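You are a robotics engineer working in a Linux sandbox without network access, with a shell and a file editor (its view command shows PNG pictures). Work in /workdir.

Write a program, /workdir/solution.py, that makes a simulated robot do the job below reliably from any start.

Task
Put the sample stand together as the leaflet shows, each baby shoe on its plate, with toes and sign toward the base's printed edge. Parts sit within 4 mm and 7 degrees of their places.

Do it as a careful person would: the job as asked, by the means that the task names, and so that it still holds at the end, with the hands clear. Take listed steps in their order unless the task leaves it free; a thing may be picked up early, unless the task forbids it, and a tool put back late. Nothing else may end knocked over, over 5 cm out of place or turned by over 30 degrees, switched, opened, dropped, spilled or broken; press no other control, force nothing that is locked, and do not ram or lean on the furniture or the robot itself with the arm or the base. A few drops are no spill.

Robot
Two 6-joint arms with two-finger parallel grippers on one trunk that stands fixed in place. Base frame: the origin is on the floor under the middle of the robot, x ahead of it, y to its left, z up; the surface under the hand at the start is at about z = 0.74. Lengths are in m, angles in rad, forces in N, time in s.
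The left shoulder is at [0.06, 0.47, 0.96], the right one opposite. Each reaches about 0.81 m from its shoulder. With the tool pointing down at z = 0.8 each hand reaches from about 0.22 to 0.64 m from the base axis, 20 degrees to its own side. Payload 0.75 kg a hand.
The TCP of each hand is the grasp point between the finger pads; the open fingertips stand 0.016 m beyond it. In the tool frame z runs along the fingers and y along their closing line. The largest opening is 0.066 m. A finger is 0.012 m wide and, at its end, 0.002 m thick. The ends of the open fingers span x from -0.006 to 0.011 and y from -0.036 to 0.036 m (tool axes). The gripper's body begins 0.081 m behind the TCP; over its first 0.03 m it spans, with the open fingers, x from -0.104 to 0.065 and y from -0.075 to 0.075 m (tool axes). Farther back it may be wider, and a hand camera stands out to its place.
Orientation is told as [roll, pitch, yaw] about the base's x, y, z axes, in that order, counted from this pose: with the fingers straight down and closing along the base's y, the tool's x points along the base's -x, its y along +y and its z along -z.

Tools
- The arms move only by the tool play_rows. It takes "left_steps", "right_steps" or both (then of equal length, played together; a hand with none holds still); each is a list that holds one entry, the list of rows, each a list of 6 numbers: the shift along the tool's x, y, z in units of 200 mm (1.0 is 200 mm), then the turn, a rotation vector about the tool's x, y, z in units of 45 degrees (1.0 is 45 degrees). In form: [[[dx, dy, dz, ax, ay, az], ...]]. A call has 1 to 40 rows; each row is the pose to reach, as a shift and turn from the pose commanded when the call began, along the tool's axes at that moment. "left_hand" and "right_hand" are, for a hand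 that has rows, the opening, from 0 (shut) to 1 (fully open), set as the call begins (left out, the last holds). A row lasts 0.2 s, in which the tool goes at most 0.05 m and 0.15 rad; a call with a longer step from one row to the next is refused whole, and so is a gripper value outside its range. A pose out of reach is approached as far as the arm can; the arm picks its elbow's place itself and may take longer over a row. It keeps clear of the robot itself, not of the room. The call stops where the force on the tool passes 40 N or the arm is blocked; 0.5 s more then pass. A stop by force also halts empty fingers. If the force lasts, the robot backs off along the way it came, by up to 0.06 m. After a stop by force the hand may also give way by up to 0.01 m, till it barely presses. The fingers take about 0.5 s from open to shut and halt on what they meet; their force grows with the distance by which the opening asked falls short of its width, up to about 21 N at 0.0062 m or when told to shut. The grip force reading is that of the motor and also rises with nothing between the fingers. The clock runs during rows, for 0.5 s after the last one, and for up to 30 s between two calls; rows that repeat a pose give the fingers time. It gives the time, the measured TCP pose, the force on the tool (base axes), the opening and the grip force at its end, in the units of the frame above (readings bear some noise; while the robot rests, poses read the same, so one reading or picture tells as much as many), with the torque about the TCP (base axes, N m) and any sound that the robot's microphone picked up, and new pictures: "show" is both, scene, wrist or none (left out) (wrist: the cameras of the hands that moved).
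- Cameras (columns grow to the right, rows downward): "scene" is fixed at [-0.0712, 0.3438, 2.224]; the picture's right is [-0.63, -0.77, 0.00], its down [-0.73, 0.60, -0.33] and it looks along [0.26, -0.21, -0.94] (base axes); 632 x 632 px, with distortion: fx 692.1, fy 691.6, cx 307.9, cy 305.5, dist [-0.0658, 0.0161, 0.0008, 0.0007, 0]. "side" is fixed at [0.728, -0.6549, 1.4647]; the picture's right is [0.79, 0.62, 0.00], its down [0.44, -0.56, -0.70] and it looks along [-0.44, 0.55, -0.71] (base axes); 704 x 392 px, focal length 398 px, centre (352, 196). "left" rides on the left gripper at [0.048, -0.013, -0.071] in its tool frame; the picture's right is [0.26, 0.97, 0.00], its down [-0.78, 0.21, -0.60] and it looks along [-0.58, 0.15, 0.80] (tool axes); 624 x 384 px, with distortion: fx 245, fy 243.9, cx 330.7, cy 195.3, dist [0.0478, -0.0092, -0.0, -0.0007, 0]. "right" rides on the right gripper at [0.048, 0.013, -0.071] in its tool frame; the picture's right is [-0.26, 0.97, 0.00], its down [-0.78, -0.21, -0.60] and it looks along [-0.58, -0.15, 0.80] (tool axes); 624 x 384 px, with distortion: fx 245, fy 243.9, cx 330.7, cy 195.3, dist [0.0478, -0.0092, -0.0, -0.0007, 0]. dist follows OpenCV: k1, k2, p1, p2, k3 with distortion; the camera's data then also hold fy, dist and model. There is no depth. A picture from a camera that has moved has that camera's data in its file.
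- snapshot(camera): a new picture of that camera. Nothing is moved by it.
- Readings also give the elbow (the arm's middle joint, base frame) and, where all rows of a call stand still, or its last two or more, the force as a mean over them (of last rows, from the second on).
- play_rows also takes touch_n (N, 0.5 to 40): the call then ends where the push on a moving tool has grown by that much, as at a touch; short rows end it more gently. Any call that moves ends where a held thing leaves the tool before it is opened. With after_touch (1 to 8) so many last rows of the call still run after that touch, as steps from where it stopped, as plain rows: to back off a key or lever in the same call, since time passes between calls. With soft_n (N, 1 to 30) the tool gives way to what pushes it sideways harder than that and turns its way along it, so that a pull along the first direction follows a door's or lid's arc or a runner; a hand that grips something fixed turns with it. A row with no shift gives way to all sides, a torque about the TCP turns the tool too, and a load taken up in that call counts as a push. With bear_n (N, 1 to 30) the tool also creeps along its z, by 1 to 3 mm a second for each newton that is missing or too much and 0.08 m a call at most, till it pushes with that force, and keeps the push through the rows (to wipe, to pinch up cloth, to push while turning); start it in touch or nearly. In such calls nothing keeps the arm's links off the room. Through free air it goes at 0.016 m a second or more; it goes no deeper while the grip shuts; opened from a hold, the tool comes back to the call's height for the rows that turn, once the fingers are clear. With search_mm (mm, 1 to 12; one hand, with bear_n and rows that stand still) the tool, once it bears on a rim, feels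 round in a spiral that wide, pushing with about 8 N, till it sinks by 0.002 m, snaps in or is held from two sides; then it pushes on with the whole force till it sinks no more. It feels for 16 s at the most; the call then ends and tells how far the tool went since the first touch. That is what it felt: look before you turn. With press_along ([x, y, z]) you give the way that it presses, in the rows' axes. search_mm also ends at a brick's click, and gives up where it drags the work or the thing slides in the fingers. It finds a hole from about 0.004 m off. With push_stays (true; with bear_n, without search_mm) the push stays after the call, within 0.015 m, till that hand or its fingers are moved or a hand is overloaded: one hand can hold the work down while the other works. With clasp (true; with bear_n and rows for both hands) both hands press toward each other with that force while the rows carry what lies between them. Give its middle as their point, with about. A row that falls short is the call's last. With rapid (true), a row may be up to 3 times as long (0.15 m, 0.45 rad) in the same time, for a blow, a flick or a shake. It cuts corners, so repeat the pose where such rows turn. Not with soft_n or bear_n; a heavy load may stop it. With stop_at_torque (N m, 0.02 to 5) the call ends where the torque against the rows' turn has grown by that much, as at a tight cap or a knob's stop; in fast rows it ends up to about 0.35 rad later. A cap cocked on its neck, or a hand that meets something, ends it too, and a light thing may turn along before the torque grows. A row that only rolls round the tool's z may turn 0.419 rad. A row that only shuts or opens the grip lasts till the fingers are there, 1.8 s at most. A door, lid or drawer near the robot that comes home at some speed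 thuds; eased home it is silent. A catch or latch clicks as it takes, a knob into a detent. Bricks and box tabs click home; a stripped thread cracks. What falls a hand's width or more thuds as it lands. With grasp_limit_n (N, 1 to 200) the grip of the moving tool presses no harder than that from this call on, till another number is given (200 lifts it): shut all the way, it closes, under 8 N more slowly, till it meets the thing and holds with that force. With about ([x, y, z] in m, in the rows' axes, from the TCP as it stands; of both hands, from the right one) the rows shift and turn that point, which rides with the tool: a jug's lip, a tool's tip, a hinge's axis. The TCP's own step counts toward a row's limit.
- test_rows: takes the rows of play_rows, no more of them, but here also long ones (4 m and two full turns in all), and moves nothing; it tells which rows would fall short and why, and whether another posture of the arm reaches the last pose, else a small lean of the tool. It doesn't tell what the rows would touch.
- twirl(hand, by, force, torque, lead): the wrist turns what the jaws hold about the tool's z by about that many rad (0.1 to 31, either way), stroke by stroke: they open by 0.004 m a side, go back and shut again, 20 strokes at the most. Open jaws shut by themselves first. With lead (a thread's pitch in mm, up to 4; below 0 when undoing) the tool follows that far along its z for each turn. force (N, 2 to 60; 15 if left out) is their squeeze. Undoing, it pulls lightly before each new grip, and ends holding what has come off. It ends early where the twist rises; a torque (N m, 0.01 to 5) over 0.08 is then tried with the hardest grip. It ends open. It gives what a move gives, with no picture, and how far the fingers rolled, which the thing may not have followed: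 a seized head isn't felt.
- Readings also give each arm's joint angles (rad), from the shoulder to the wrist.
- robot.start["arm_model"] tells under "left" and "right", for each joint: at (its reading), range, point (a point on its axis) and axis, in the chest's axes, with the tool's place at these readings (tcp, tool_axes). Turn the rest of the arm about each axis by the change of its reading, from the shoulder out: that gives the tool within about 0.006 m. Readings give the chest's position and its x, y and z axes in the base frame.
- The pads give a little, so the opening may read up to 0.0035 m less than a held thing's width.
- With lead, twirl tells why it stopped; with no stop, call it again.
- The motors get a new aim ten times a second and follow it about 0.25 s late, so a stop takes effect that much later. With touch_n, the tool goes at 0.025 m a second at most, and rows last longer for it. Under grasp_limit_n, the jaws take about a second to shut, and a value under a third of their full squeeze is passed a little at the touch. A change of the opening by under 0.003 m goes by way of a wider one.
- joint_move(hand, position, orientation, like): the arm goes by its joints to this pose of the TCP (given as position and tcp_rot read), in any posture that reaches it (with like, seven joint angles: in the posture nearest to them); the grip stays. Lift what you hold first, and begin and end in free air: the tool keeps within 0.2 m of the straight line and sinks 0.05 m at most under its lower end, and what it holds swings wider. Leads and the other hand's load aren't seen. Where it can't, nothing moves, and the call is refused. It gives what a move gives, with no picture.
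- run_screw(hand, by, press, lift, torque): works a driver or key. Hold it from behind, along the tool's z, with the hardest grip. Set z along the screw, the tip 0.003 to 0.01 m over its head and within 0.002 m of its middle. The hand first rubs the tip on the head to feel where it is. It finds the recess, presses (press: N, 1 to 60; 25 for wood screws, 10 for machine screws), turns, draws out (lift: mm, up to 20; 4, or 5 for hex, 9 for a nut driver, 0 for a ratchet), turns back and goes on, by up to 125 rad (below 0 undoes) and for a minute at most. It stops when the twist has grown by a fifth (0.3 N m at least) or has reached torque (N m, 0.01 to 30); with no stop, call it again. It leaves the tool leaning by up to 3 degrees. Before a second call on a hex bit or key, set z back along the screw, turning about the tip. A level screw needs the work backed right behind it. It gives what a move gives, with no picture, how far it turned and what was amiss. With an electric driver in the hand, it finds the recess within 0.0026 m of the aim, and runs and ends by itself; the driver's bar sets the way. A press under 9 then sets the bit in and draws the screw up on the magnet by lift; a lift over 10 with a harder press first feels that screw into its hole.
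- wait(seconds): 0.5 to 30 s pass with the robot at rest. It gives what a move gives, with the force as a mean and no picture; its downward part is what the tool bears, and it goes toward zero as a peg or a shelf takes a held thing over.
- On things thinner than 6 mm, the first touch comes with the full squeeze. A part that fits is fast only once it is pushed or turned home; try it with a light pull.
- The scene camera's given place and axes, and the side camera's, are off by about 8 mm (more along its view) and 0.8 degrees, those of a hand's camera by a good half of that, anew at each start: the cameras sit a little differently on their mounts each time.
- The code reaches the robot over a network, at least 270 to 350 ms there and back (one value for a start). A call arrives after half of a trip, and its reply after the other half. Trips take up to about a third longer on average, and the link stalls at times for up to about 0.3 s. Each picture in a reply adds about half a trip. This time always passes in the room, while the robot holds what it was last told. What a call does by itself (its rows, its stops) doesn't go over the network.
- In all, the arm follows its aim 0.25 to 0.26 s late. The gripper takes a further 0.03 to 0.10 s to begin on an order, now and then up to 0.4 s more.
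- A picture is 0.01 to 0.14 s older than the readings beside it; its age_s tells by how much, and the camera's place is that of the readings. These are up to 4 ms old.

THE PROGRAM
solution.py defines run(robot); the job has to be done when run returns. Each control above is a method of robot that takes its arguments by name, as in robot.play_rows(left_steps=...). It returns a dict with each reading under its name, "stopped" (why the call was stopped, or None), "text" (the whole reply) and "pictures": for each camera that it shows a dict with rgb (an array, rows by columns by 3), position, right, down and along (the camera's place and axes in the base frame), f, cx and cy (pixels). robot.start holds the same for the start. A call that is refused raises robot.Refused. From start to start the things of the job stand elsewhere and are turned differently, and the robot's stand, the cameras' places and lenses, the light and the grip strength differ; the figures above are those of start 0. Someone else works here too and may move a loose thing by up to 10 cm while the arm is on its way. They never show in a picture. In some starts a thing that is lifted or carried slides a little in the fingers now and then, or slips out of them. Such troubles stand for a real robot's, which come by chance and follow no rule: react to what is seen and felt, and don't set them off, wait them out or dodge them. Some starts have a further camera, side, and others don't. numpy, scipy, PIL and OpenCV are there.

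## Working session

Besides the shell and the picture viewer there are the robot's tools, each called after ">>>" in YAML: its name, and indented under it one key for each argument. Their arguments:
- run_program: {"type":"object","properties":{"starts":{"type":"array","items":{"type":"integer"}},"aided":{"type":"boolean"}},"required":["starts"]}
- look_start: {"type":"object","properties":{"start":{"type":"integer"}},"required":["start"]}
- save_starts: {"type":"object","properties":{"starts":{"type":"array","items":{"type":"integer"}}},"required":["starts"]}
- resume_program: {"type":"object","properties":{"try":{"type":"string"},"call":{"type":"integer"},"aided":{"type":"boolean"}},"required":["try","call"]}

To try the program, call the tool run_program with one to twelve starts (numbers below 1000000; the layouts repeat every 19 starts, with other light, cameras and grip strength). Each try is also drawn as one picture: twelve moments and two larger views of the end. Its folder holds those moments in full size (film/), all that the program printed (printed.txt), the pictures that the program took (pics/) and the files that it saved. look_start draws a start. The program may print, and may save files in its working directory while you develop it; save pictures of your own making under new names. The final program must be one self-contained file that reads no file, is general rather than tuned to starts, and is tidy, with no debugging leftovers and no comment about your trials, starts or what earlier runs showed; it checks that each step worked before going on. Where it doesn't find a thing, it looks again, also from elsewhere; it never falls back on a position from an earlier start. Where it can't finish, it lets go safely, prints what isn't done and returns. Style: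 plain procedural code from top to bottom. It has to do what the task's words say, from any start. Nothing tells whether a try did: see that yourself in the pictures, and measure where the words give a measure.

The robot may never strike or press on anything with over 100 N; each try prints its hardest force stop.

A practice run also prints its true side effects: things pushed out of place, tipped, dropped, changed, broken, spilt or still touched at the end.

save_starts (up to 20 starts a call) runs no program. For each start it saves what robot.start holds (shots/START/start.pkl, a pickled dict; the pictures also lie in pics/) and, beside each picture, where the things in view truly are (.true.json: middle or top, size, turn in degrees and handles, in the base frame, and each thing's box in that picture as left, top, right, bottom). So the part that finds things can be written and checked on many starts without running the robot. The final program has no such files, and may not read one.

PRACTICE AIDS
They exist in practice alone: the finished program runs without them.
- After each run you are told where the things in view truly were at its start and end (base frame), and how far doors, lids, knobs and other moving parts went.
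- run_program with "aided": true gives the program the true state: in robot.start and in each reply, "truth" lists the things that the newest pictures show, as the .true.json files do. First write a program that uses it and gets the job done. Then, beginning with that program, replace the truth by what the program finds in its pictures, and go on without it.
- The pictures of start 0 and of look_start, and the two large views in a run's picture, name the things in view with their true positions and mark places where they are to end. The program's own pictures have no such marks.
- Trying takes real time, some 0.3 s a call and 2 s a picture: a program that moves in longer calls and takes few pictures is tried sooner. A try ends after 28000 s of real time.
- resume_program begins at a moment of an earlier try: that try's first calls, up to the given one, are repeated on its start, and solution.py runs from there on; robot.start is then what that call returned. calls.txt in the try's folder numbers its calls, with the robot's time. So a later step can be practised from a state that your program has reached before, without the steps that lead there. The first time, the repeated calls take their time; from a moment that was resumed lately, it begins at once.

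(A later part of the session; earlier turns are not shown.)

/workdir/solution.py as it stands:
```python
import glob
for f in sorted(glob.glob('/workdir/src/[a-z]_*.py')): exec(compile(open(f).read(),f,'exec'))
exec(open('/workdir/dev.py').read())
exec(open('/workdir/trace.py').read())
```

```bash
cd /workdir; ls; wc -l src/*.py dev.py trace.py solution.py; ls runs/017_start16 | head -50; wc runs/017_start16/trace.txt
```

```text
c1.py
c2.py
cal.pkl
cal0.py
cal1.py
cal2.py
col.pkl
d0.pkl
d14.pkl
d16.pkl
d24.pkl
dev.py
ex.py
fing.pkl
kin.py
leaf.pkl
lib0.py
lib1.py
m1.py
m2.py
m3.py
m4.py
m5.py
m6.py
m7.py
m8.py
mont.py
pics
runs
sh.py
shots
solution.py
src
start0
t1.py
t2.py
t3.py
t4.py
t5.py
t6.py
t7.py
tr.py
trace.py
v
vis0.py
  136 src/a_geometry.py
  136 src/b_shapes.py
  122 src/c_filter.py
  344 src/d_vision.py
  224 src/e_find.py
  110 src/f_motion.py
  148 src/g_room.py
  182 src/h_look.py
  252 src/i_plan.py
  319 src/j_act.py
   46 dev.py
   67 trace.py
    4 solution.py
 2090 total
calls.txt
film
film.png
log.pkl
o028.jpg
o029.jpg
o030.jpg
o036.jpg
o038.jpg
o039.jpg
o040.jpg
o050.jpg
o052.jpg
o053.jpg
o054.jpg
o055.jpg
o061.jpg
o063.jpg
o064.jpg
o065.jpg
o072.jpg
o074.jpg
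o075.jpg
o084.jpg
o086.jpg
o087.jpg
o088.jpg
o089.jpg
o094.jpg
o095.jpg
o096.jpg
o097.jpg
o110.jpg
o112.jpg
o113.jpg
o114.jpg
o115.jpg
o119.jpg
o120.jpg
o121.jpg
o122.jpg
o132.jpg
o134.jpg
o135.jpg
o136.jpg
o137.jpg
o141.jpg
o142.jpg
o143.jpg
o144.jpg
  582  6778 34996 runs/017_start16/trace.txt
```

```bash
cd /workdir; cat src/i_plan.py
```

```text
# ---------------------------------------------------------------- what goes where

PLATE_POSTS = {"low plate": "short post", "middle plate": "medium post", "high plate": "long post"}
SHOE_PLATES = {"yellow shoe": "low plate", "pink shoe": "middle plate", "blue shoe": "high plate"}
STEPS = [list(POST_LENGTH), ["sign post"], list(PLATE_POSTS), list(SHOE_PLATES), ["sign"]]


def seat_of(name):
    """The thing that a part is placed against when the stand is done, and the part's pose in it."""
    base, to_print = WORLD.things["base"], turn(Z, np.pi)
    if name in HOLES:
        return base, shift(*HOLES[name], HOLE_FLOOR)
    if name in PLATE_POSTS:
        post = PLATE_POSTS[name]
        return base, shift(*HOLES[post], HOLE_FLOOR + POST_LENGTH[post] - SOCKET_DEPTH) @ to_print
    if name == "sign":
        post = WORLD.things["sign post"]
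        return post, shift(z=SLOT_FLOOR) @ (np.eye(4) if relative(post, base)[0, 0] > 0 else to_print)
    return WORLD.things[SHOE_PLATES[name]], shift(y=0.001, z=PLATE_TOP)


def symmetries(kind):
    if kind in POST_LENGTH:
        spins = turn(Z, np.arange(4) * np.pi / 2)
        return np.vstack([spins, spins @ shift(z=POST_LENGTH[kind]) @ turn(X, np.pi)])
    return turn(Z, np.arange(2 if kind == "sign post" else 1) * np.pi)


def goals_of(name):
    host, seat = seat_of(name)
    return where(host) @ seat @ symmetries(WORLD.things[name].kind)


# ---------------------------------------------------------------- grips

PINCH = np.array([0.003, 0, 0.008])
PITCHES = np.radians([*range(-70, 71, 10), *range(90, 271, 20)])
SLANT_PITCHES = np.radians([-30, -10, 10, 25, 40, 45, 50, 55, 60, 65, 70])
LIFT, HOVER = 0.04, 0.05


def slants(swings, rolls):
    return [(a * s, b * r) for a in swings for b in rolls for s in {1, -1 if a else 1} for r in {1, -1 if b else 1}]


def grip_spots(kind):
    """The opening to come with, and rows of point, heading, width, cost and slants (swing and roll, degrees)."""
    across, square, any_way = np.pi / 2, [(0, 0)], slants((0, 15, 30, 45), (0,))
    if kind in POST_LENGTH:
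        return 0.036, [((0, 0, POST_LENGTH[kind] - down), heading, POST, cost, ways) for heading in (0, across)
                       for down, cost, ways in ((0.016, 0, square), (0.005, 1.0, any_way))]
    if kind == "sign post":
        return 0.036, [((0, 0, z), heading, POST, cost, ways) for heading in (0, across)
                       for z, cost, ways in ((0.1, 0, square), (0.135, 0.15, any_way), (0.168, 0.5, square))]
    if kind == "plate":
        return OPENING, [((0, -0.012, 0.0165), across, 0.051, 0, slants((0, 10), (0, 8))),
                         ((0, -0.026, 0.0165), across, 0.05, 0.3, slants((0, 15), (0, 8))),
                         ((0, -0.046, 0.0185), across, 0.05, 1.0, slants((0, 15, 30), (0, 11)))]
    if kind == "sign":
        return 0.03, [((x, 0, 0.052), 0, 0.005, (x / 0.06) ** 2, slants((0, 8, 16), (0, 7, 14)) if abs(x) > 0.03 else square)
                      for x in (-0.062, -0.04, -0.02, 0, 0.02, 0.04, 0.062)]
    return OPENING, [((0, -0.026, 0.032), across, 0.044, 0, slants((0, 15), (0, 12))),
                     ((0, -0.04, 0.032), across, 0.043, 0.3, slants((0, 25), (0, 12))),
                     ((0, 0.032, 0.017), across, 0.054, 1.5, square)]


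def hand_gaps(shape, hands, width):
    """For hand poses in a shape's frame: the gap from each of the hand's balls to the shape."""
    balls = hand_balls(width)
    centres = apply(hands, balls[:, :3])
    return np.min([(centres @ p[:, :3].T + p[:, 3]).max(-1) for p in shape.planes], 0) - balls[:, 3]


def backed_off(hands, distance):
    return hands @ shift(z=-distance)


def stand_off(shape, hands, opening):
    """How far back along its fingers a hand is well clear of the shape."""
    distances = np.arange(0.04, 0.131, 0.015)
    clear = np.array([hand_gaps(shape, backed_off(hands, d), opening).min(-1) > 0.016 for d in distances])
    return np.where(clear.any(0), distances[clear.argmax(0)], np.inf)


def make_grips(kind):
    """Poses of the hand in a part's frame: to come at, and once it holds.

    A slanted grip only serves to bring an awkward part to a better spot, except on the sign,
    which the fingers turn square.
    """
    shape, (opening, spots), rows = SHAPES[kind], grip_spots(kind), []
    for point, heading, width, cost, ways in spots:
        for (swing, roll), flip in [(way, flip) for way in np.radians(ways) for flip in (0, np.pi)]:
            slanted = bool(swing or roll)
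            pitches = SLANT_PITCHES if slanted else PITCHES
            spot, lean = shift(*point) @ turn(Z, heading + flip), turn(Y, -pitches) @ TOOL_DOWN @ shift(*-PINCH)
            hands = spot @ turn(Z, swing) @ turn(X, roll) @ lean
            held, rough = (spot @ lean, False) if kind == "sign" else (hands, slanted)
            shut = hand_gaps(shape, held, width + 0.008 * rough)
            fits = (shut.min(-1) > -0.0025) & (shut[:, -len(BODY_BALLS):].min(-1) > 0.004)
            fits &= np.min([hand_gaps(shape, backed_off(hands, d), opening).min(-1) for d in (0, 0.02, 0.04)], 0) > 0.001
            backs = stand_off(shape, hands, opening)
            # The camera has to see a post's foot, so there the hand should lean to the camera's side.
            blind = np.minimum(pitches - 0.35, 0) / 0.6 if "post" in kind else np.minimum(pitches, 0) / 1.5
            costs = cost + np.minimum(blind**2, 3) + 0.3 * np.minimum(np.abs(pitches - 0.3), 1.5) ** 2
            slant = slanted + 2 * abs(swing) + 5 * abs(roll)
            rows += [(hands[k], held[k], width, costs[k], slant, rough, backs[k]) for k in np.flatnonzero(fits & (backs < 1))]
    if kind in POST_LENGTH:
        over = symmetries(kind)[-1]
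        rows += [(over @ hand, over @ held, *rest) for hand, held, *rest in rows]
    hand, held, width, cost, slant, rough, back = map(np.array, zip(*rows))
    return Bag(hand=hand, held=held, width=width, cost=cost, slant=slant, rough=rough, back=back,
               index=np.arange(len(rows)), opening=opening)


def some_grips(grips, chosen):
    return Bag(**{key: value if key == "opening" else value[chosen] for key, value in vars(grips).items()})


# ---------------------------------------------------------------- planning carries


def grip_costs(arm, places, grips, blocks, lift=LIFT, least=0.003, coming=False):
    """For each place of a part and each grip: how awkward it is for the arm to come, hold and lift."""
    hands = places[:, None] @ (grips.hand if coming else grips.held)
    cost = np.full(hands.shape[:2], np.inf)
    near = joint_room(solve(arm.side, hands)) > 0.012
    hands, back = hands[near], np.broadcast_to(grips.back, near.shape)[near]
    q = solve(arm.side, np.array([hands, backed_off(hands, back / 2), backed_off(hands, back), shift(z=lift) @ hands]))
    room = np.where(np.abs(q - q[0]).max((0, 2), initial=0) < 1, joint_room(q).min(0), -1)
    gaps = np.where(room > 0, 0.06, -1)
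    if blocks and (room > 0).any():
        gaps[room > 0] = clearance(*robot_balls(arm.side, q[:, room > 0], grips.opening), blocks).min(0)
    awkward = 2 * np.maximum(1 - room / 0.33, 0) ** 2 + 2 * np.maximum(1 - gaps / 0.016, 0) ** 2
    cost[near] = np.where(gaps > least, awkward, np.inf)
    return cost


def table_places(part, blocks):
    """Free poses for a part, upright, among the spots where things stood at first."""
    dice, count = np.random.default_rng(part.troubles), 2500
    hull = ConvexHull(WORLD.table_spots).equations
    spots = dice.uniform(WORLD.table_spots.min(0), WORLD.table_spots.max(0), (count, 2))
    places, balls = shift(*spots.T, TABLE) @ turn(Z, dice.uniform(-np.pi, np.pi, count)), skin(part.shape)
    free = clearance(apply(places, balls[:, :3]), balls[:, 3], blocks, table=False) > 0.018
    free &= (spots @ hull[:, :2].T + hull[:, 2]).max(1) < 0.01
    far = np.linalg.norm(spots - (0.3, 0.45 if middle(part)[1] > 0.2 else 0.0), axis=1) + dice.uniform(0, 0.3, count)
    return places[free][np.argsort(far[free])[:140]]


def air_places(part):
    dice, count = np.random.default_rng(part.troubles), 600
    spots = dice.uniform((0.3, -0.15, 0.93), (0.48, 0.1, 1.08), (count, 3))
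    tilts = Rotation.from_rotvec(dice.normal(0, 1, (count, 3)) * dice.choice([0.25, 1.2], (count, 1))).as_matrix()
    return pose(tilts, spots) @ turn(Z, dice.uniform(-np.pi, np.pi, count))


def sharing_costs(grips, air):
    """For a hand's grip and the other hand's: how awkward it is to pass the part from one to the other."""
    fingers = [(3, side * (grips.opening * 500 + y), z, r) for side in (-1, 1)
               for y, z, r in ((2, 10, 7), (6, -4, 11), (12, -25, 17), (18, -60, 27))]
    balls = np.vstack([np.array(fingers) / 1000, BODY_BALLS])
    centres = apply(grips.held, balls[:, :3])
    gaps = np.array([ball_gaps(c, balls[:, 3], centres, balls[:, 3]) for c in centres])
    both = np.full(gaps.shape, np.inf)
    for left, right in zip(*air):
        both = np.minimum(both, left[:, None] + right)
    costs = 4 + 3 * np.maximum(1 - gaps / 0.025, 0) + grips.cost / 2
    return np.where((gaps > 0.008) & (grips.slant == 0), costs, np.inf) + np.array([both, both.T])


def passing_place(part, giver, grips, aloft, blocks):
    """The best of these poses in the air for passing a part from the first grip to the second."""
    costs = sum(grip_costs(arm, aloft, some_grips(grips, [k]), blocks, 0, 0.025)[:, 0]
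                for k, arm in enumerate((giver, other_arm(giver))))
    balls = skin(part.shape)
    costs[clearance(apply(aloft, balls[:, :3]), balls[:, 3], blocks) < 0.035] = np.inf
    return aloft[np.argmin(costs - aloft[:, 2, 2] / 2 + 3 * aloft[:, 2, 3])] if costs.min() < np.inf else None


def holder_of(part):
    return part.parent if part.parent and part.parent.side else None


def next_step(part, goals):
    """The first step of the cheapest way to bring a part to one of these poses.

    The step is "pick" (with grip), or with the part in hand "seat" (at the goal with this
    index), "put" (at a place on the table) or "pass" (at a place, to the other hand's grip).
    It is None if there is no way.
    """
    grips, blocks, arms = WORLD.grips[part.kind], obstacles(part), list(WORLD.arms.values())
    holder = holder_of(part)
    if holder:
        grips = some_grips(grips, np.r_[part.grip.index, np.flatnonzero(grips.slant == 0)])
        grips.held[0] = inverse(part.local)
        start = np.full((2, len(grips.cost)), np.inf)
        start[SIDES.index(holder.side), 0] = 0
    else:
        start = np.array([grip_costs(arm, where(part)[None], grips, blocks, coming=True)[0] for arm in arms])
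        start += grips.cost + grips.slant + part.shunned
        chosen = np.union1d(np.flatnonzero(grips.slant == 0), np.argsort(start)[:, :25])
        grips, start = some_grips(grips, chosen), start[:, chosen]
    seat = np.array([grip_costs(arm, goals, grips, blocks, HOVER) for arm in arms]) + np.where(grips.rough, np.inf, grips.cost)
    options = [seat.min(1)]
    if (start + options[0]).min() > (5 if holder else 3.5) and start.min() < np.inf:
        places, aloft = table_places(part, blocks) if part.kind != "sign" else goals[:0], air_places(part)
        put = np.array([grip_costs(arm, places, grips, blocks) for arm in arms]) + grips.cost / 2
        shared = sharing_costs(grips, [grip_costs(arm, aloft, grips, None, 0) for arm in arms])
        for _ in range(3):
            rest = np.min(options, 0)
            onward = (put + (rest + grips.slant)[:, None]).min((0, 2), initial=np.inf)
            by_table = put + onward[:, None] + 2 + (part.kind == "sign post") + part.puts
            by_hand = shared + rest[::-1, None]
            options = [options[0], by_table.min(1, initial=np.inf), by_hand.min(2)]
    total = start + np.array(options)
    way, side, index = np.unravel_index(total.argmin(), total.shape)
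    step = Bag(what=("seat", "put", "pass")[way] if holder else "pick", arm=arms[side], cost=total.min())
    if step.cost == np.inf:
        step.what = None
    elif step.what == "pick":
        step.grip = some_grips(grips, index)
    elif step.what == "seat":
        step.index = seat[side, :, 0].argmin()
    elif step.what == "put":
        step.place = places[by_table[side, :, 0].argmin()]
    else:
        for taken in np.argsort(by_hand[side, 0])[:12]:
            step.grip, step.place = some_grips(grips, taken), passing_place(part, holder, some_grips(grips, [0, taken]), aloft, blocks)
            if step.place is not None and by_hand[side, 0, taken] < np.inf:
                return step
        step.what = None
    return step


def easiest(names):
    """Of the parts that a step leaves free in their order, the one to do next, and its first step."""
    things = WORLD.things
    pairs = [(name, names[0] if name in PLATE_POSTS else name) for name in names]
    best = None
    for rank, (name, role) in enumerate(pairs):
        step = next_step(things[name], goals_of(role))
        worth = step.cost + 0.7 * rank * (name in SHOE_PLATES)
        if best is None or worth < best[0]:
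            best = worth, name, role, step
        if worth < 1.5:
            break
    _, name, role, step = best
    # The plates are all alike: whichever is easiest goes on the lowest free post.
    things[name], things[role] = things[role], things[name]
    things[name].name, things[role].name = name, role
    return things[role], step
```

```bash
cd /workdir; cat src/j_act.py
```

```text
# ---------------------------------------------------------------- taking hold and letting go

SLIDE = spread((0.004, 0.08, 0.004), (0.005, 0.0002, 0.005))


def confirm(arm, thing, reply=None):
    """Look at a thing that the hand is about to go near; it may have been moved meanwhile."""
    view = look(arm, reply)
    if thing.seen is None and thing.fit is None or thing.seen is False:
        guesses = [thing.local @ turn(Z, spin) for spin in ((0, -0.5, 0.5) if "post" in thing.kind else (0,))]
        if not track_afresh(view, thing, guesses, spread((0.01, 0.01, 0.12), (0.006, 0.006, 0.002))):
            thing.misses = 9
            raise Trouble(f"the {thing.name} isn't seen where it was")
    return view


def in_fingers(arm, part):
    return part.grip.width - 0.003 - 0.004 * (part.grip.width > 0.01) < arm.width < part.grip.width + 0.012


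def check_hold(arm, part, reply=None):
    """Look with a part in hand, and take in whether it has slid in the fingers."""
    if not in_fingers(arm, part):
        raise Trouble(f"the {part.name} is no longer in the {arm.name}")
    view = look(arm, reply, skip=part)
    before, was, tight = remember(), part.local, doubt(part, arm.camera)
    pinch = inverse(part.local) @ shift(*PINCH)
    for scale in (1, 3):
        if track_afresh(view, part, [was], SLIDE * scale, pinch):
            moved = part.fit.twist
            if moved @ np.linalg.solve(tight + part.fit.cov * 2 + 1e-8 * np.eye(6), moved) > 14:
                return view
            break
    recall(before)
    part.seen = track(view, part)
    return view


def take_hold(arm, part, grip):
    """Come at a part, looking again on the way, and shut the fingers on it."""
    goal = lambda back: backed_off(where(part) @ grip.hand, back)
    planned = where(part)
    confirm(arm, part, travel(arm, goal(grip.back + 0.01), grip.opening, show="wrist", rest=3))
    distance, angle = apart(planned, where(part))
    if distance > 0.015 or angle > 0.12:
        return False
    arm.near = True
    confirm(arm, part, glide(arm, [goal(grip.back)], show="wrist"))
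    look(arm, glide(arm, [goal(0.018)], show="wrist"))
    if part.seen is False and part.fit.support < 0.15:
        raise Trouble(f"the {part.name} isn't between the fingers")
    settle(arm, goal(0.018), PINCH, 0.002, 2)
    settle(arm, goal(0), PINCH, 0.0008, 3)
    set_fingers(arm, 0)
    if not in_fingers(arm, Bag(grip=grip)):
        part.misses = 9 * (holder_of(part) is None)
        raise Trouble(f"the {arm.name} has missed the {part.name}")
    attach(part, arm)
    part.grip, part.placed = grip, False
    # The fingers bring the part to their middle and, unless the grip is rough, turn it square.
    pinch, slant = inverse(part.local) @ shift(*PINCH), np.abs(to_twist(inverse(grip.hand) @ grip.held)).max()
    loosen(part, spread((0.03 + slant, 0.01, 0.04 + slant), (0.0003, 0.003, 0.0003)), pinch)
    if not grip.rough:
        held = grip.held @ shift(*PINCH)
        miss = to_twist(inverse(held) @ inverse(part.local) @ shift(*PINCH))
        soft = 3 if "shoe" in part.kind else 1
        measure((adjoint(inverse(pinch)) @ sensitivity(part, arm))[[0, 2, 4]], miss[[0, 2, 4]], np.multiply((0.012, 0.012, 0.0005), soft))
    return True


def pick(arm, part, grip):
    make_way(arm)
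    if take_hold(arm, part, grip):
        up = where(part)[:3, 2] if part.kind == "sign" else Z
        reply = glide(arm, [shift(*up * LIFT) @ where(arm)], 0.004, show="wrist")
        arm.near = False
        if grip.rough:
            pinch = inverse(part.local) @ shift(*PINCH)
            turned = [part.local @ pose(position=pinch[:3, 3]) @ turn(Z, spin) @ pose(position=-pinch[:3, 3])
                      for spin in np.radians((0, -15, 15, -30, 30))]
            track_afresh(look(arm, reply, skip=part), part, turned, spread((0.06, 0.04, 0.1), 0.001), pinch)
        check_hold(arm, part, reply)


def back_away(arm, distance):
    """Draw the hand back along its fingers, or else straight up."""
    ways = [backed_off(where(arm), distance), shift(z=distance) @ where(arm), shift(z=0.02) @ backed_off(where(arm), 0.02)]
    rooms = [joint_room(solve(arm.side, straight(where(arm), way, 0.01))).min() for way in ways]
    reply = glide(arm, [ways[np.argmax(np.minimum(rooms, -0.03))]], 0.007, show="wrist")
    arm.near = False
    return reply


def let_go(arm, part, support):
    """Open the fingers and draw back; the part now rests on the support (None is the table)."""
    attach(part, support)
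    loosen(part, spread(0.025, (0.0008, 0.0008, 0.002)))
    set_fingers(arm, part.grip.opening)
    return back_away(arm, part.grip.back)


def carry(arm, part, place):
    """Bring the part in hand to a pose."""
    make_way(arm)
    return check_hold(arm, part, travel(arm, place @ inverse(part.local), show="wrist", rest=3))


def put(arm, part, place):
    """Stand a part on the table, to take it up again with a better grip."""
    part.puts += 1
    carry(arm, part, shift(z=LIFT) @ place)
    arm.near = True
    check_hold(arm, part, glide(arm, [shift(z=0.008) @ place @ inverse(part.local)], show="wrist"))
    glide(arm, [shift(z=0.005) @ place @ inverse(part.local)])
    glide(arm, [shift(z=-0.002) @ place @ inverse(part.local)], 0.001, free=False)
    reply = let_go(arm, part, None)
    believe(part, None, place, spread((0.002, 0.002, 9), (9, 9, 0.0003)))
    confirm(arm, part, reply)


def pass_over(giver, part, place, grip):
    """Hold the part out for the other hand, and let go once that has it."""
    carry(giver, part, place)
    taker, first = other_arm(giver), part.grip
    loosen(part, spread(0.004, 0.0005))
    if take_hold(taker, part, grip):
        set_fingers(giver, first.opening)
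        back_away(giver, first.back)
        taker.near = False
        park(giver)
        loosen(part, SLIDE / 4, inverse(part.local) @ shift(*PINCH))
        check_hold(taker, part, note(WORLD.robot.wait(seconds=0.5)) and None)


# ---------------------------------------------------------------- setting parts in


def entry_of(name):
    """How a part goes in: tilted, it dips a corner short of the opening and slides on till it catches.

    A post rocks in its hole and goes along with the slide, so the slide has to outrun it.
    """
    diagonals, depth = [(1, 1), (-1, -1), (1, -1), (-1, 1)], BASE_TOP - HOLE_FLOOR
    rock = lambda length: (HOLE - POST) / depth * (length - depth / 2)
    if name in HOLES:
        return Bag(depth=depth, tilt=0.14, dip=0.0016, ways=diagonals, short=0.0016, past=0.0012)
    if name in PLATE_POSTS:
        past = rock(POST_LENGTH[PLATE_POSTS[name]]) + 0.0015
        return Bag(depth=SOCKET_DEPTH, tilt=-0.14, dip=0.0028, ways=diagonals, short=0.0022, past=past)
    return Bag(depth=SIGN_POST_TOP - SLOT_FLOOR, tilt=0.18, dip=0.001, ways=[(0, 1), (0, -1)], short=0.001,
               past=rock(SIGN_POST_TOP) + 0.001)


def sight_host(arm, part, host, reply):
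    check_hold(arm, part, reply)
    for thing in (host, WORLD.things["base"]):
        if thing.seen is False and thing.misses > 1 and not host.seen:
            thing.misses = 9
            raise Trouble(f"the {thing.name} isn't seen where it was")


def insert(arm, part, symmetry):
    """Work the part in hand into its hole, socket or slot, and push it home."""
    (host, seat), entry = seat_of(part.name), entry_of(part.name)
    mouth = lambda: where(host) @ seat @ shift(z=entry.depth)
    height = lambda: (inverse(mouth()) @ where(part) @ inverse(symmetry))[2, 3]

    def hand_at(way, along, z, tilt=1.0):
        lean = turn(unit(np.cross(Z, (*way, 0))), entry.tilt * tilt)
        return mouth() @ shift(*np.multiply(way, along), z) @ lean @ symmetry @ inverse(part.local)

    for attempt in range(4):
        q = solve(arm.side, np.array([hand_at(way, 0, 0) for way in entry.ways]))
        gaps = clearance(*robot_balls(arm.side, q, arm.width), obstacles())
        ease = np.minimum(joint_room(q) / 0.15, 1) + np.minimum(gaps / 0.012, 1) - 0.3 * (np.arange(len(q)) != (attempt + part.troubles) % len(q))
        way, wider = entry.ways[ease.argmax()], 0.0006 * attempt
        short, past, over = -entry.short - wider, entry.past + wider, entry.dip + 0.003
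        sight_host(arm, part, host, glide(arm, [hand_at(way, short, over + 0.006)], show="wrist"))
        arm.near = True
        sight_host(arm, part, host, glide(arm, [hand_at(way, short, over)], show="wrist"))
        settle(arm, hand_at(way, short, over), (part.local @ inverse(symmetry))[:3, 3], 0.0005)
        glide(arm, [hand_at(way, short, -0.001)], 0.001, free=False)
        glide(arm, [hand_at(way, past, -0.0025)], 0.0007, free=False)
        glide(arm, [hand_at(way, past - 0.0007, -0.0045)], 0.001, free=False)
        if height() < -0.0015:
            glide(arm, [hand_at(way, past / 3, -0.0065, 0.3), hand_at(way, 0, -0.008, 0)], 0.0015, free=False)
            for _ in range(6):
                was = height()
                goal = max(was - 0.006, -entry.depth - 0.002)
                glide(arm, [hand_at(way, 0, goal, 0)], 0.002, free=False)
                if height() > was - 0.001:
                    break
            check_hold(arm, part)
            if height() < -entry.depth + 0.005:
                return
        glide(arm, [shift(z=over + 0.004 - height()) @ where(arm)], 0.003)
    raise Trouble(f"the {part.name} doesn't go in")


def lower_shoe(arm, shoe):
    plate, seat = seat_of(shoe.name)
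    hand_at = lambda z: where(plate) @ seat @ shift(z=z) @ inverse(shoe.local)
    sight_host(arm, shoe, plate, glide(arm, [hand_at(0.025)], show="wrist"))
    arm.near = True
    sight_host(arm, shoe, plate, glide(arm, [hand_at(0.01)], show="wrist"))
    settle(arm, hand_at(0.009), shoe.local[:3, 3], 0.0006)
    glide(arm, [hand_at(-0.002)], 0.0015, free=False)


def offset_from_seat(part):
    """The twist from the nearest of a part's proper poses to its pose, in the axes of its seat."""
    host, seat = seat_of(part.name)
    twists = [to_twist(inverse(seat) @ relative(part, host) @ inverse(s)) for s in symmetries(part.kind)]
    return min(twists, key=lambda twist: np.linalg.norm(twist[:3]))


def is_seated(part):
    """What sits in a hole or socket can't be off sideways, so there the pictures get more leeway."""
    off = offset_from_seat(part)
    sideways = 0.003 if part.name in SHOE_PLATES or part.name == "sign" else 0.006
    return np.hypot(*off[3:5]) < sideways and abs(off[5]) < 0.0035 and np.linalg.norm(off[:3]) < 0.1


def set_in(arm, part, index):
    """Carry a part to its seat, set it in, let go and check."""
    (host, seat), symmetry = seat_of(part.name), symmetries(part.kind)[index]
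    carry(arm, part, shift(z=HOVER) @ where(host) @ seat @ symmetry)
    if part.name in SHOE_PLATES:
        lower_shoe(arm, part)
    else:
        insert(arm, part, symmetry)
    view = look(arm, let_go(arm, part, host))
    if not part.seen:
        look_over(arm, part, 1, (0.12, 0.22))
    if not part.seen:
        confirm(arm, part)
    part.placed = is_seated(part)
    if not part.placed:
        raise Trouble(f"the {part.name} isn't in its place")
    if host.kind == "base":
        spin = turn(Z, offset_from_seat(part)[2] * (part.kind == "plate"))
        relocate(part, host, seat @ spin @ symmetry, spread((0.005, 0.005, 0.02), 0.0003))


# ---------------------------------------------------------------- the job


def recover(part):
    """After a trouble: get the hands free, and learn what has become of the part."""
    part.troubles += 1
    for arm in WORLD.arms.values():
        if not arm.in_step:
            get_in_step(arm)
        holds = holder_of(part) is arm
        if holds and not in_fingers(arm, part):
            attach(part, None)
            part.known, holds = False, False
        if holds and arm.near:
            glide(arm, [shift(z=0.03) @ where(arm)], 0.004)
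        elif arm.near:
            set_fingers(arm, max(min(arm.width + 0.02, OPENING), WORLD.grips[part.kind].opening))
            back_away(arm, 0.06)
        arm.near = False


def update_lost(part):
    """Find the part again if it is lost, and any other loose thing that has gone from its spot."""
    for thing in WORLD.things.values():
        loose = thing.parent is None and thing.kind not in ("leaflet", "block")
        if thing is part and not thing.known or loose and thing.known and thing.misses > 3:
            if not find_again(thing, fallen=not thing.known) and thing is part:
                raise Trouble(f"the {part.name} can't be found")
            thing.misses = 0
        elif thing is part and thing.misses > 3 and not holder_of(thing):
            attach(thing, None)
            thing.known = False
            return update_lost(part)


def bring_home(part, step):
    """Carry a part to its place, in as many steps as that takes."""
    for _ in range(16):
        try:
            update_lost(part)
            step = step or next_step(part, goals_of(part.name))
            if step.what == "pick":
                pick(step.arm, part, step.grip)
            elif step.what == "put":
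                put(step.arm, part, step.place)
            elif step.what == "pass":
                pass_over(step.arm, part, step.place, step.grip)
            elif step.what == "seat":
                set_in(step.arm, part, step.index)
            else:
                raise Trouble(f"no way is seen to bring the {part.name} to its place")
        except Trouble as trouble:
            print(f"{part.name}: {trouble}")
            if step and step.what == "pick" and not holder_of(part) and part.misses < 4:
                part.shunned = part.shunned + 1.5 * (np.abs(WORLD.grips[part.kind].hand - step.grip.hand).max((1, 2)) < 0.2)
            recover(part)
        if part.placed:
            return
        step = None
    raise Trouble(f"gave up on the {part.name}")


def assemble():
    for names in STEPS:
        while todo := [name for name in names if not WORLD.things[name].placed]:
            bring_home(*easiest(todo))


def run(robot):
    get_ready(robot)
    WORLD.grips = {kind: make_grips(kind) for kind in (*HOLES, "plate", *SHOE_PLATES, "sign")}
    find_everything()
    assemble()
    for arm in WORLD.arms.values():
        park(arm)
```

```bash
cd /workdir; cat src/a_geometry.py src/b_shapes.py src/c_filter.py
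```

```text
"""Put the sample stand together: posts, sign post, plates, baby shoes and sign.

One Kalman filter holds the errors of the arms and the cameras and the pose of every
thing. Things are found by their colour and measured by fitting their outlines to the
pictures. Each part is picked, passed on if one hand can't do it all, lined up under the
hand's camera, set in gently and checked.
"""
from types import SimpleNamespace as Bag

import cv2
import numpy as np
from scipy.sparse.csgraph import dijkstra
from scipy.spatial import ConvexHull
from scipy.spatial.transform import Rotation

TABLE = 0.74
SIDES = ("left", "right")
X, Y, Z = np.eye(3)
RANDOM = np.random.default_rng(1)


# ---------------------------------------------------------------- poses


def pose(rotation=np.eye(3), position=(0, 0, 0)):
    rotation, position = np.asarray(rotation), np.asarray(position)
    out = np.zeros(np.broadcast_shapes(rotation.shape[:-2], position.shape[:-1]) + (4, 4))
    out[..., :3, :3], out[..., :3, 3], out[..., 3, 3] = rotation, position, 1
    return out


def shift(x=0.0, y=0.0, z=0.0):
    return pose(position=np.stack(np.broadcast_arrays(x, y, z), -1))


def turn(axis, angle):
    """The pose that turns about a unit axis; angle may be an array."""
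    angle = np.asarray(angle, float)[..., None, None]
    k = skew(axis)
    return pose(np.eye(3) + np.sin(angle) * k + (1 - np.cos(angle)) * (k @ k))


def skew(v):
    return np.array([[0, -v[2], v[1]], [v[2], 0, -v[0]], [-v[1], v[0], 0]])


def unit(v):
    return v / (np.linalg.norm(v, axis=-1, keepdims=True) + 1e-12)


def inverse(a):
    back = np.swapaxes(a[..., :3, :3], -1, -2)
    return pose(back, -(back @ a[..., :3, 3:])[..., 0])


def apply(a, points):
    return points @ np.swapaxes(a[..., :3, :3], -1, -2) + a[..., None, :3, 3]


def from_twist(twist):
    """A twist is a rotation vector followed by a shift."""
    return pose(Rotation.from_rotvec(twist[:3]).as_matrix(), twist[3:6])


def to_twist(a):
    return np.r_[Rotation.from_matrix(a[:3, :3]).as_rotvec(), a[:3, 3]]


def adjoint(a):
    out = np.zeros((6, 6))
    out[:3, :3] = out[3:, 3:] = a[:3, :3]
    out[3:, :3] = skew(a[:3, 3]) @ a[:3, :3]
    return out


def apart(a, b):
    """Distance and angle between two poses."""
    twist = to_twist(inverse(a) @ b)
    return np.linalg.norm(twist[3:]), np.linalg.norm(twist[:3])


def straight(a, b, step, angle_step=0.1):
    """Poses on the straight way from a (left out) to b."""
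    twist = to_twist(inverse(a) @ b)
    distance, angle = apart(a, b)
    count = max(1, int(np.ceil(max(distance / step, angle / angle_step))))
    return np.array([a @ from_twist(twist * k / count) for k in range(1, count + 1)])


# ---------------------------------------------------------------- arm kinematics

SHOULDER = {"left": np.array([0.06, 0.47, 0.96]), "right": np.array([0.06, -0.47, 0.96])}
UPPER_ARM, FOREARM, HAND = np.array([0.05955, 0, 0.3]), 0.3, 0.1998
JOINT_AXES = (Z, Y, Y, Z, Y, Z)
JOINT_LOW = np.array([-2.2, -1.4, 0.33, -2.0, 0.13, -2.95])
JOINT_HIGH = np.array([2.2, 1.225, 2.85, 2.0, 2.12, 2.95])
TOOL_DOWN = turn(Y, np.pi)


def links(side, q):
    """The frames of the six joints and of the TCP."""
    frame, frames = pose(position=SHOULDER[side]), []
    for j, before in enumerate((0 * Z, 0 * Z, UPPER_ARM, FOREARM * Z, 0 * Z, 0 * Z)):
        frame = frame @ pose(position=before) @ turn(JOINT_AXES[j], q[..., j])
        frames.append(frame)
    return frames + [frame @ shift(z=HAND)]


def forward(side, q):
    return links(side, q)[-1]


def solve(side, tcp):
    """Joint angles for TCP poses; the elbow is straight where a pose is too far."""
    wrist = tcp[..., :3, 3] - tcp[..., :3, 2] * HAND - SHOULDER[side]
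    out, upper = np.hypot(wrist[..., 0], wrist[..., 1]), np.linalg.norm(UPPER_ARM)
    offset = np.arctan2(UPPER_ARM[0], UPPER_ARM[2])
    cosine = (out**2 + wrist[..., 2] ** 2 - upper**2 - FOREARM**2) / (2 * upper * FOREARM)
    bend = np.arccos(np.clip(cosine, -1, 1))
    waist, elbow = np.arctan2(wrist[..., 1], wrist[..., 0]), bend + offset
    shoulder = np.arctan2(out, wrist[..., 2]) - offset
    shoulder -= np.arctan2(FOREARM * np.sin(bend), upper + FOREARM * np.cos(bend))
    m = turn(Y, -shoulder - elbow) @ turn(Z, -waist) @ tcp
    roll, pitch = np.arctan2(m[..., 1, 2], m[..., 0, 2]), np.arccos(np.clip(m[..., 2, 2], -1, 1))
    return np.stack([waist, shoulder, elbow, roll, pitch, np.arctan2(m[..., 2, 1], -m[..., 2, 0])], -1)


def joint_room(q):
    return np.minimum(q - JOINT_LOW, JOINT_HIGH - q).min(-1)


def joint_twists(side, q):
    """Columns: the twist of the hand, in the base frame, for each joint."""
    return np.array([adjoint(f)[:, :3] @ axis for f, axis in zip(links(side, q), JOINT_AXES)]).T


# ---------------------------------------------------------------- shapes
# A thing's frame has its origin under its middle, z up, toes along +y and print facing -y.


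def box(x, y, z, bevel=0.0):
    """Corner points of a box; x and y are widths or ranges, z is a range."""
    x, y = [(-s / 2, s / 2) if np.isscalar(s) else s for s in (x, y)]
    points = []
    for inset in ((bevel, 0), (0, bevel)):
        points += [(a, b, c) for a in (x[0] + inset[0], x[1] - inset[0])
                   for b in (y[0] + inset[1], y[1] - inset[1]) for c in z]
    return np.unique(points, axis=0)


def slab(outline, levels):
    """Points of a prism from rows of (y, half width)."""
    return np.array([(s * w, y, z) for y, w in outline for s in (-1, 1) for z in levels])


def arches(rows):
    """Points of arches across x from rows of (y, half width, foot, shoulder, top)."""
    points = []
    for y, w, foot, shoulder, top in rows:
        points += [(w * np.cos(a), y, shoulder + (top - shoulder) * np.sin(a)) for a in np.linspace(0, np.pi, 11)]
        points += [(-w, y, foot), (w, y, foot)]
    return np.array(points)


def mirrored(points):
    return np.vstack([points, np.multiply(points, (-1, 1, 1))])


def spaced(a, b, step):
    count = max(1, int(round(np.linalg.norm(b - a) / step)))
    return [a + (b - a) * (k + 0.5) / count for k in range(count)]


def make_shape(colour, solids, creased=(), rims=(), step=0.003, slack=0.0002):
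    """A union of convex solids with sample points on its edges.

    creased lists the solids whose sharp edges show. rims are level lines with the bright
    face on their left; a shape that has them is measured by them alone. slack is how far
    the true outline may be from the model's.
    """
    planes, edges = [], []
    for index, points in enumerate(solids):
        hull = ConvexHull(points)
        planes.append(np.unique(hull.equations.round(7), axis=0))
        for i, j in [(i, j) for i, near in enumerate(hull.neighbors) for j in near if i < j and not rims]:
            first, second = hull.equations[i, :3], hull.equations[j, :3]
            a, b = points[np.intersect1d(hull.simplices[i], hull.simplices[j])]
            if first @ second < 0.99999 and np.linalg.norm(b - a) > 0.0012:
                sharp = index in creased and first @ second < 0.3
                edges += [np.r_[p, unit(b - a), first, second, sharp] for p in spaced(a, b, step)]
    for a, b, gap in rims:
        edges += [np.r_[p, unit(b - a), np.cross(unit(b - a), Z), Z, 1] for p in spaced(a, b, gap)]
    edges = np.array(edges)
    for faces in planes[:len(planes) * (not rims)]:
        for first, second in ((6, 9), (9, 6)):
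            beside = edges[:, :3] + 0.0004 * edges[:, first:first + 3] - 0.0002 * edges[:, second:second + 3]
            edges = edges[(beside @ faces[:, :3].T + faces[:, 3]).max(1) > 0]
    boxes = np.array([(p.min(0), p.max(0)) for p in solids])
    return Bag(colour=colour, solids=solids, planes=planes, edges=edges, rimmed=bool(rims), slack=slack,
               boxes=boxes, low=boxes[:, 0].min(0), high=boxes[:, 1].max(0), corners=np.vstack(solids))


BASE_TOP, HOLE, HOLE_FLOOR = 0.024, 0.0168, 0.005
HOLES = {"short post": (-0.1, -0.025), "medium post": (0, -0.025), "long post": (0.1, -0.025), "sign post": (0, 0.082)}
POST, POST_LENGTH = 0.016, {"short post": 0.055, "medium post": 0.085, "long post": 0.115}
SOCKET_DEPTH, PLATE_TOP = 0.014, 0.019
SLOT_FLOOR, SIGN_POST_TOP = 0.17, 0.182
SOLE = [(-0.07, 0.007), (-0.0675, 0.0143), (-0.063, 0.02), (-0.054, 0.0242), (-0.04, 0.0253), (-0.015, 0.025),
        (0.0, 0.0268), (0.015, 0.0297), (0.03, 0.0312), (0.043, 0.0295), (0.055, 0.0258), (0.063, 0.0194),
        (0.068, 0.01), (0.07, 0.002)]


def base_shape():
    rims = []
    for k in range(4):
        spin, (w, d) = turn(Z, k * np.pi / 2), ((0.15, 0.105), (0.105, 0.15))[k % 2]
        rims.append((*apply(spin, np.array([(0.022 - w, -d, BASE_TOP), (w - 0.022, -d, BASE_TOP)])), 0.006))
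        side = apply(spin, np.array([(0.006, -HOLE / 2, BASE_TOP), (-0.006, -HOLE / 2, BASE_TOP)]))
        rims += [(*(side + (x, y, 0)), 0.002) for x, y in HOLES.values()]
    return make_shape("white", [box(0.3, 0.21, (0, BASE_TOP), 0.012)], rims=rims)


def plate_shape():
    deck = (SOCKET_DEPTH, PLATE_TOP)
    solids = [slab(SOLE[:6], deck), slab(SOLE[5:7], deck), slab(SOLE[6:], deck),
              slab(SOLE[:4], (deck[0], 0.025)), box(0.028, 0.028, (0, deck[0]))]
    return make_shape("plate", solids, creased=(0, 1, 2), slack=0.0003)


def shoe_shape(colour):
    heel = np.vstack([slab([(y + 0.003, w - 0.003) for y, w in SOLE[:6]], (0.001, 0.011)),
                      mirrored([(0.0045, -0.0628, 0.0548), (0.0143, -0.0588, 0.052), (0.0194, -0.0488, 0.0496),
                                (0.0214, -0.0347, 0.045), (0.0217, -0.014, 0.0457), (0.005, -0.065, 0.03)])])
    ball = (0.0207, 0.0267, 0.0015, 0.026, 0.0475)
    instep = arches([(-0.014, 0.0223, 0.0015, 0.032, 0.058), (-0.0033, 0.0238, 0.0015, 0.038, 0.0647), ball])
    toe = arches([ball, (0.032, 0.0272, 0.002, 0.016, 0.0425), (0.042, 0.0255, 0.0026, 0.019, 0.0367),
                  (0.055, 0.0208, 0.006, 0.0173, 0.0302), (0.062, 0.0135, 0.006, 0.0175, 0.0246),
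                  (0.0662, 0.006, 0.007, 0.0165, 0.019)])
    strap = arches([(-0.0028, 0.027, 0.03, 0.04, 0.0641), (0.0121, 0.028, 0.027, 0.028, 0.059)])
    tab = box(0.0084, (-0.0752, -0.065), (0.054, 0.0647))
    return make_shape(colour, [heel, instep, toe, strap, tab], step=0.004, slack=0.0007)


SHAPES = {name: make_shape("wood", [box(POST, POST, (0, length), 0.0006)], step=0.002)
          for name, length in POST_LENGTH.items()}
SHAPES["base"] = base_shape()
SHAPES["plate"] = plate_shape()
SHAPES["sign post"] = make_shape("black", [
    box(POST, POST, (0, 0.162), 0.0006), box(0.04, 0.016, (0.162, SLOT_FLOOR)),
    box(0.04, (-0.008, -0.0033), (SLOT_FLOOR, SIGN_POST_TOP)),
    box(0.04, (0.0033, 0.008), (SLOT_FLOOR, SIGN_POST_TOP))], creased=(2, 3), step=0.002)
SHAPES["sign"] = make_shape("sign", [box(0.15, 0.005, (0, 0.07))], creased=(0,))
SHAPES["rack"] = make_shape("slate", [box(0.21, 0.06, (0, 0.02))], creased=(0,), step=0.005, slack=0.0005)
SHAPES["block"] = make_shape("wood", [box(0.08, 0.05, (0, 0.018))], slack=0.0005)
for shoe_colour in ("yellow", "pink", "blue"):
    SHAPES[shoe_colour + " shoe"] = shoe_shape(shoe_colour)

SHEET = shift(y=-0.0965) @ turn(X, np.radians(63))
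SHAPES["leaflet"] = make_shape("paper", [apply(SHEET, box(0.42, (0, 0.297), (-0.002, 0)))], step=0.008, slack=0.001)

# The finger on the +y side of the shut hand: its solids, and straight edges with their outward sides.
FINGER = make_shape("black", [
    np.array([(8.5, 0, 15.8), (-1.4, 0, 15.4), (8.5, 2.2, 15.8), (-1.4, 2.2, 15.4), (18.6, 24.4, -35),
              (18.6, 6, -38), (-29, 7.7, -60), (-29, 25, -60), (18, 7, -62), (18, 25, -62)]) / 1000,
    np.array([(20 + 4.5 * np.sin(a), y, -50 + 11 * np.cos(a)) for a in np.linspace(0, 2 * np.pi, 13)[1:]
              for y in (6.2, 25.2)]) / 1000,
    box((-0.033, 0.0205), (0.007, 0.026), (-0.095, -0.059))])
FINGER_EDGES = [((0.0092, 0.0037, 0.0116), (0.0170, 0.0210, -0.0277), Y),
                ((-0.0036, 0.0006, 0.0094), (-0.0277, 0.0073, -0.0564), -X),
                ((0.0062, 0.0, 0.01565), (0.0008, -0.0001, 0.01542), Z)]


# ---------------------------------------------------------------- what is known, and how well
# Every thing and camera is a node with a pose in its parent (None is the room). An arm is a
# node too: its joints read off by a steady amount plus a drift that changes with posture.

WORLD = Bag()
JOINT_ERROR = np.array([0.015, 0.006, 0.006, 0.03, 0.03, 0.03])
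JOINT_DRIFT = np.array([0.0012, 0.0015, 0.002, 0.004, 0.004, 0.005])


def spread(turns, shifts):
    return np.r_[np.broadcast_to(turns, 3), np.broadcast_to(shifts, 3)]


def add_state(sigmas):
    start = len(WORLD.cov)
    WORLD.cov = np.pad(WORLD.cov, (0, len(sigmas)))
    WORLD.cov[start:, start:] = np.diag(np.square(sigmas))
    return slice(start, len(WORLD.cov))


def add_node(name, parent, local, sigmas):
    node = Bag(name=name, side=None, parent=parent, local=local, at=add_state(sigmas))
    WORLD.nodes.append(node)
    return node


def add_arm(side, q):
    arm = Bag(name=side + " hand", side=side, parent=None, q=q, error=np.zeros(12),
              at=add_state(np.r_[JOINT_ERROR, JOINT_DRIFT]))
    WORLD.nodes.append(arm)
    return arm


def joint_error(arm):
    return arm.error[:6] + arm.error[6:]


def where(node):
    if node is None:
        return np.eye(4)
    if node.side:
        return forward(node.side, node.q + joint_error(node))
    return where(node.parent) @ node.local


def relative(node, other):
    return inverse(where(other)) @ where(node)


def chain(node):
    return [node] + chain(node.parent) if node else []


def rides_on(node, other):
    return any(n is other for n in chain(node))


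def sensitivity(node, other):
    """How the state moves a node against another, as a twist in the node's own axes."""
    h = np.zeros((6, len(WORLD.cov)))
    for sign, start in ((1, node), (-1, other)):
        for n in chain(start):
            h[:, n.at] += sign * (np.tile(joint_twists(n.side, n.q + joint_error(n)), 2) if n.side else adjoint(where(n)))
    return adjoint(inverse(where(node))) @ h


def doubt(node, other):
    h = sensitivity(node, other)
    return h @ WORLD.cov @ h.T


def correct(step):
    for node in WORLD.nodes:
        if node.side:
            node.error = node.error + step[node.at]
        else:
            node.local = node.local @ from_twist(step[node.at])


def measure(h, miss, sigmas):
    """Kalman update: h times the state's error was found to be miss."""
    total = h @ WORLD.cov @ h.T + np.diag(np.square(sigmas))
    gain = np.linalg.solve(total, h @ WORLD.cov).T
    correct(gain @ miss)
    WORLD.cov = WORLD.cov - gain @ total @ gain.T


def believe(node, other, local, sigmas):
    """Take in that a node stands at a pose in another, within sigmas along its own axes."""
    measure(sensitivity(node, other), to_twist(inverse(relative(node, other)) @ local), sigmas)


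def loosen(node, sigmas, about=np.eye(4)):
    """The node may have moved in its parent, by so much along the axes of a pose in it."""
    a = adjoint(about)
    WORLD.cov[node.at, node.at] += a @ np.diag(np.square(sigmas)) @ a.T


def relocate(node, parent, local, sigmas):
    """Forget where a node was."""
    node.parent, node.local = parent, local
    WORLD.cov[node.at, :], WORLD.cov[:, node.at] = 0, 0
    loosen(node, sigmas)


def attach(node, parent):
    """Give a node another parent and leave it where it is."""
    change = np.eye(len(WORLD.cov))
    change[node.at] = sensitivity(node, parent)
    node.local, node.parent = relative(node, parent), parent
    WORLD.cov = change @ WORLD.cov @ change.T


def set_joints(arm, q):
    kept = np.exp(-np.linalg.norm(q - arm.q) / 1.2 - 0.01 * bool(np.any(q != arm.q)))
    drift = slice(arm.at.start + 6, arm.at.stop)
    arm.q, arm.error[6:] = q, arm.error[6:] * kept
    WORLD.cov[drift, :] *= kept
    WORLD.cov[:, drift] *= kept
    WORLD.cov[drift, drift] += np.diag(JOINT_DRIFT**2 * (1 - kept**2))
```

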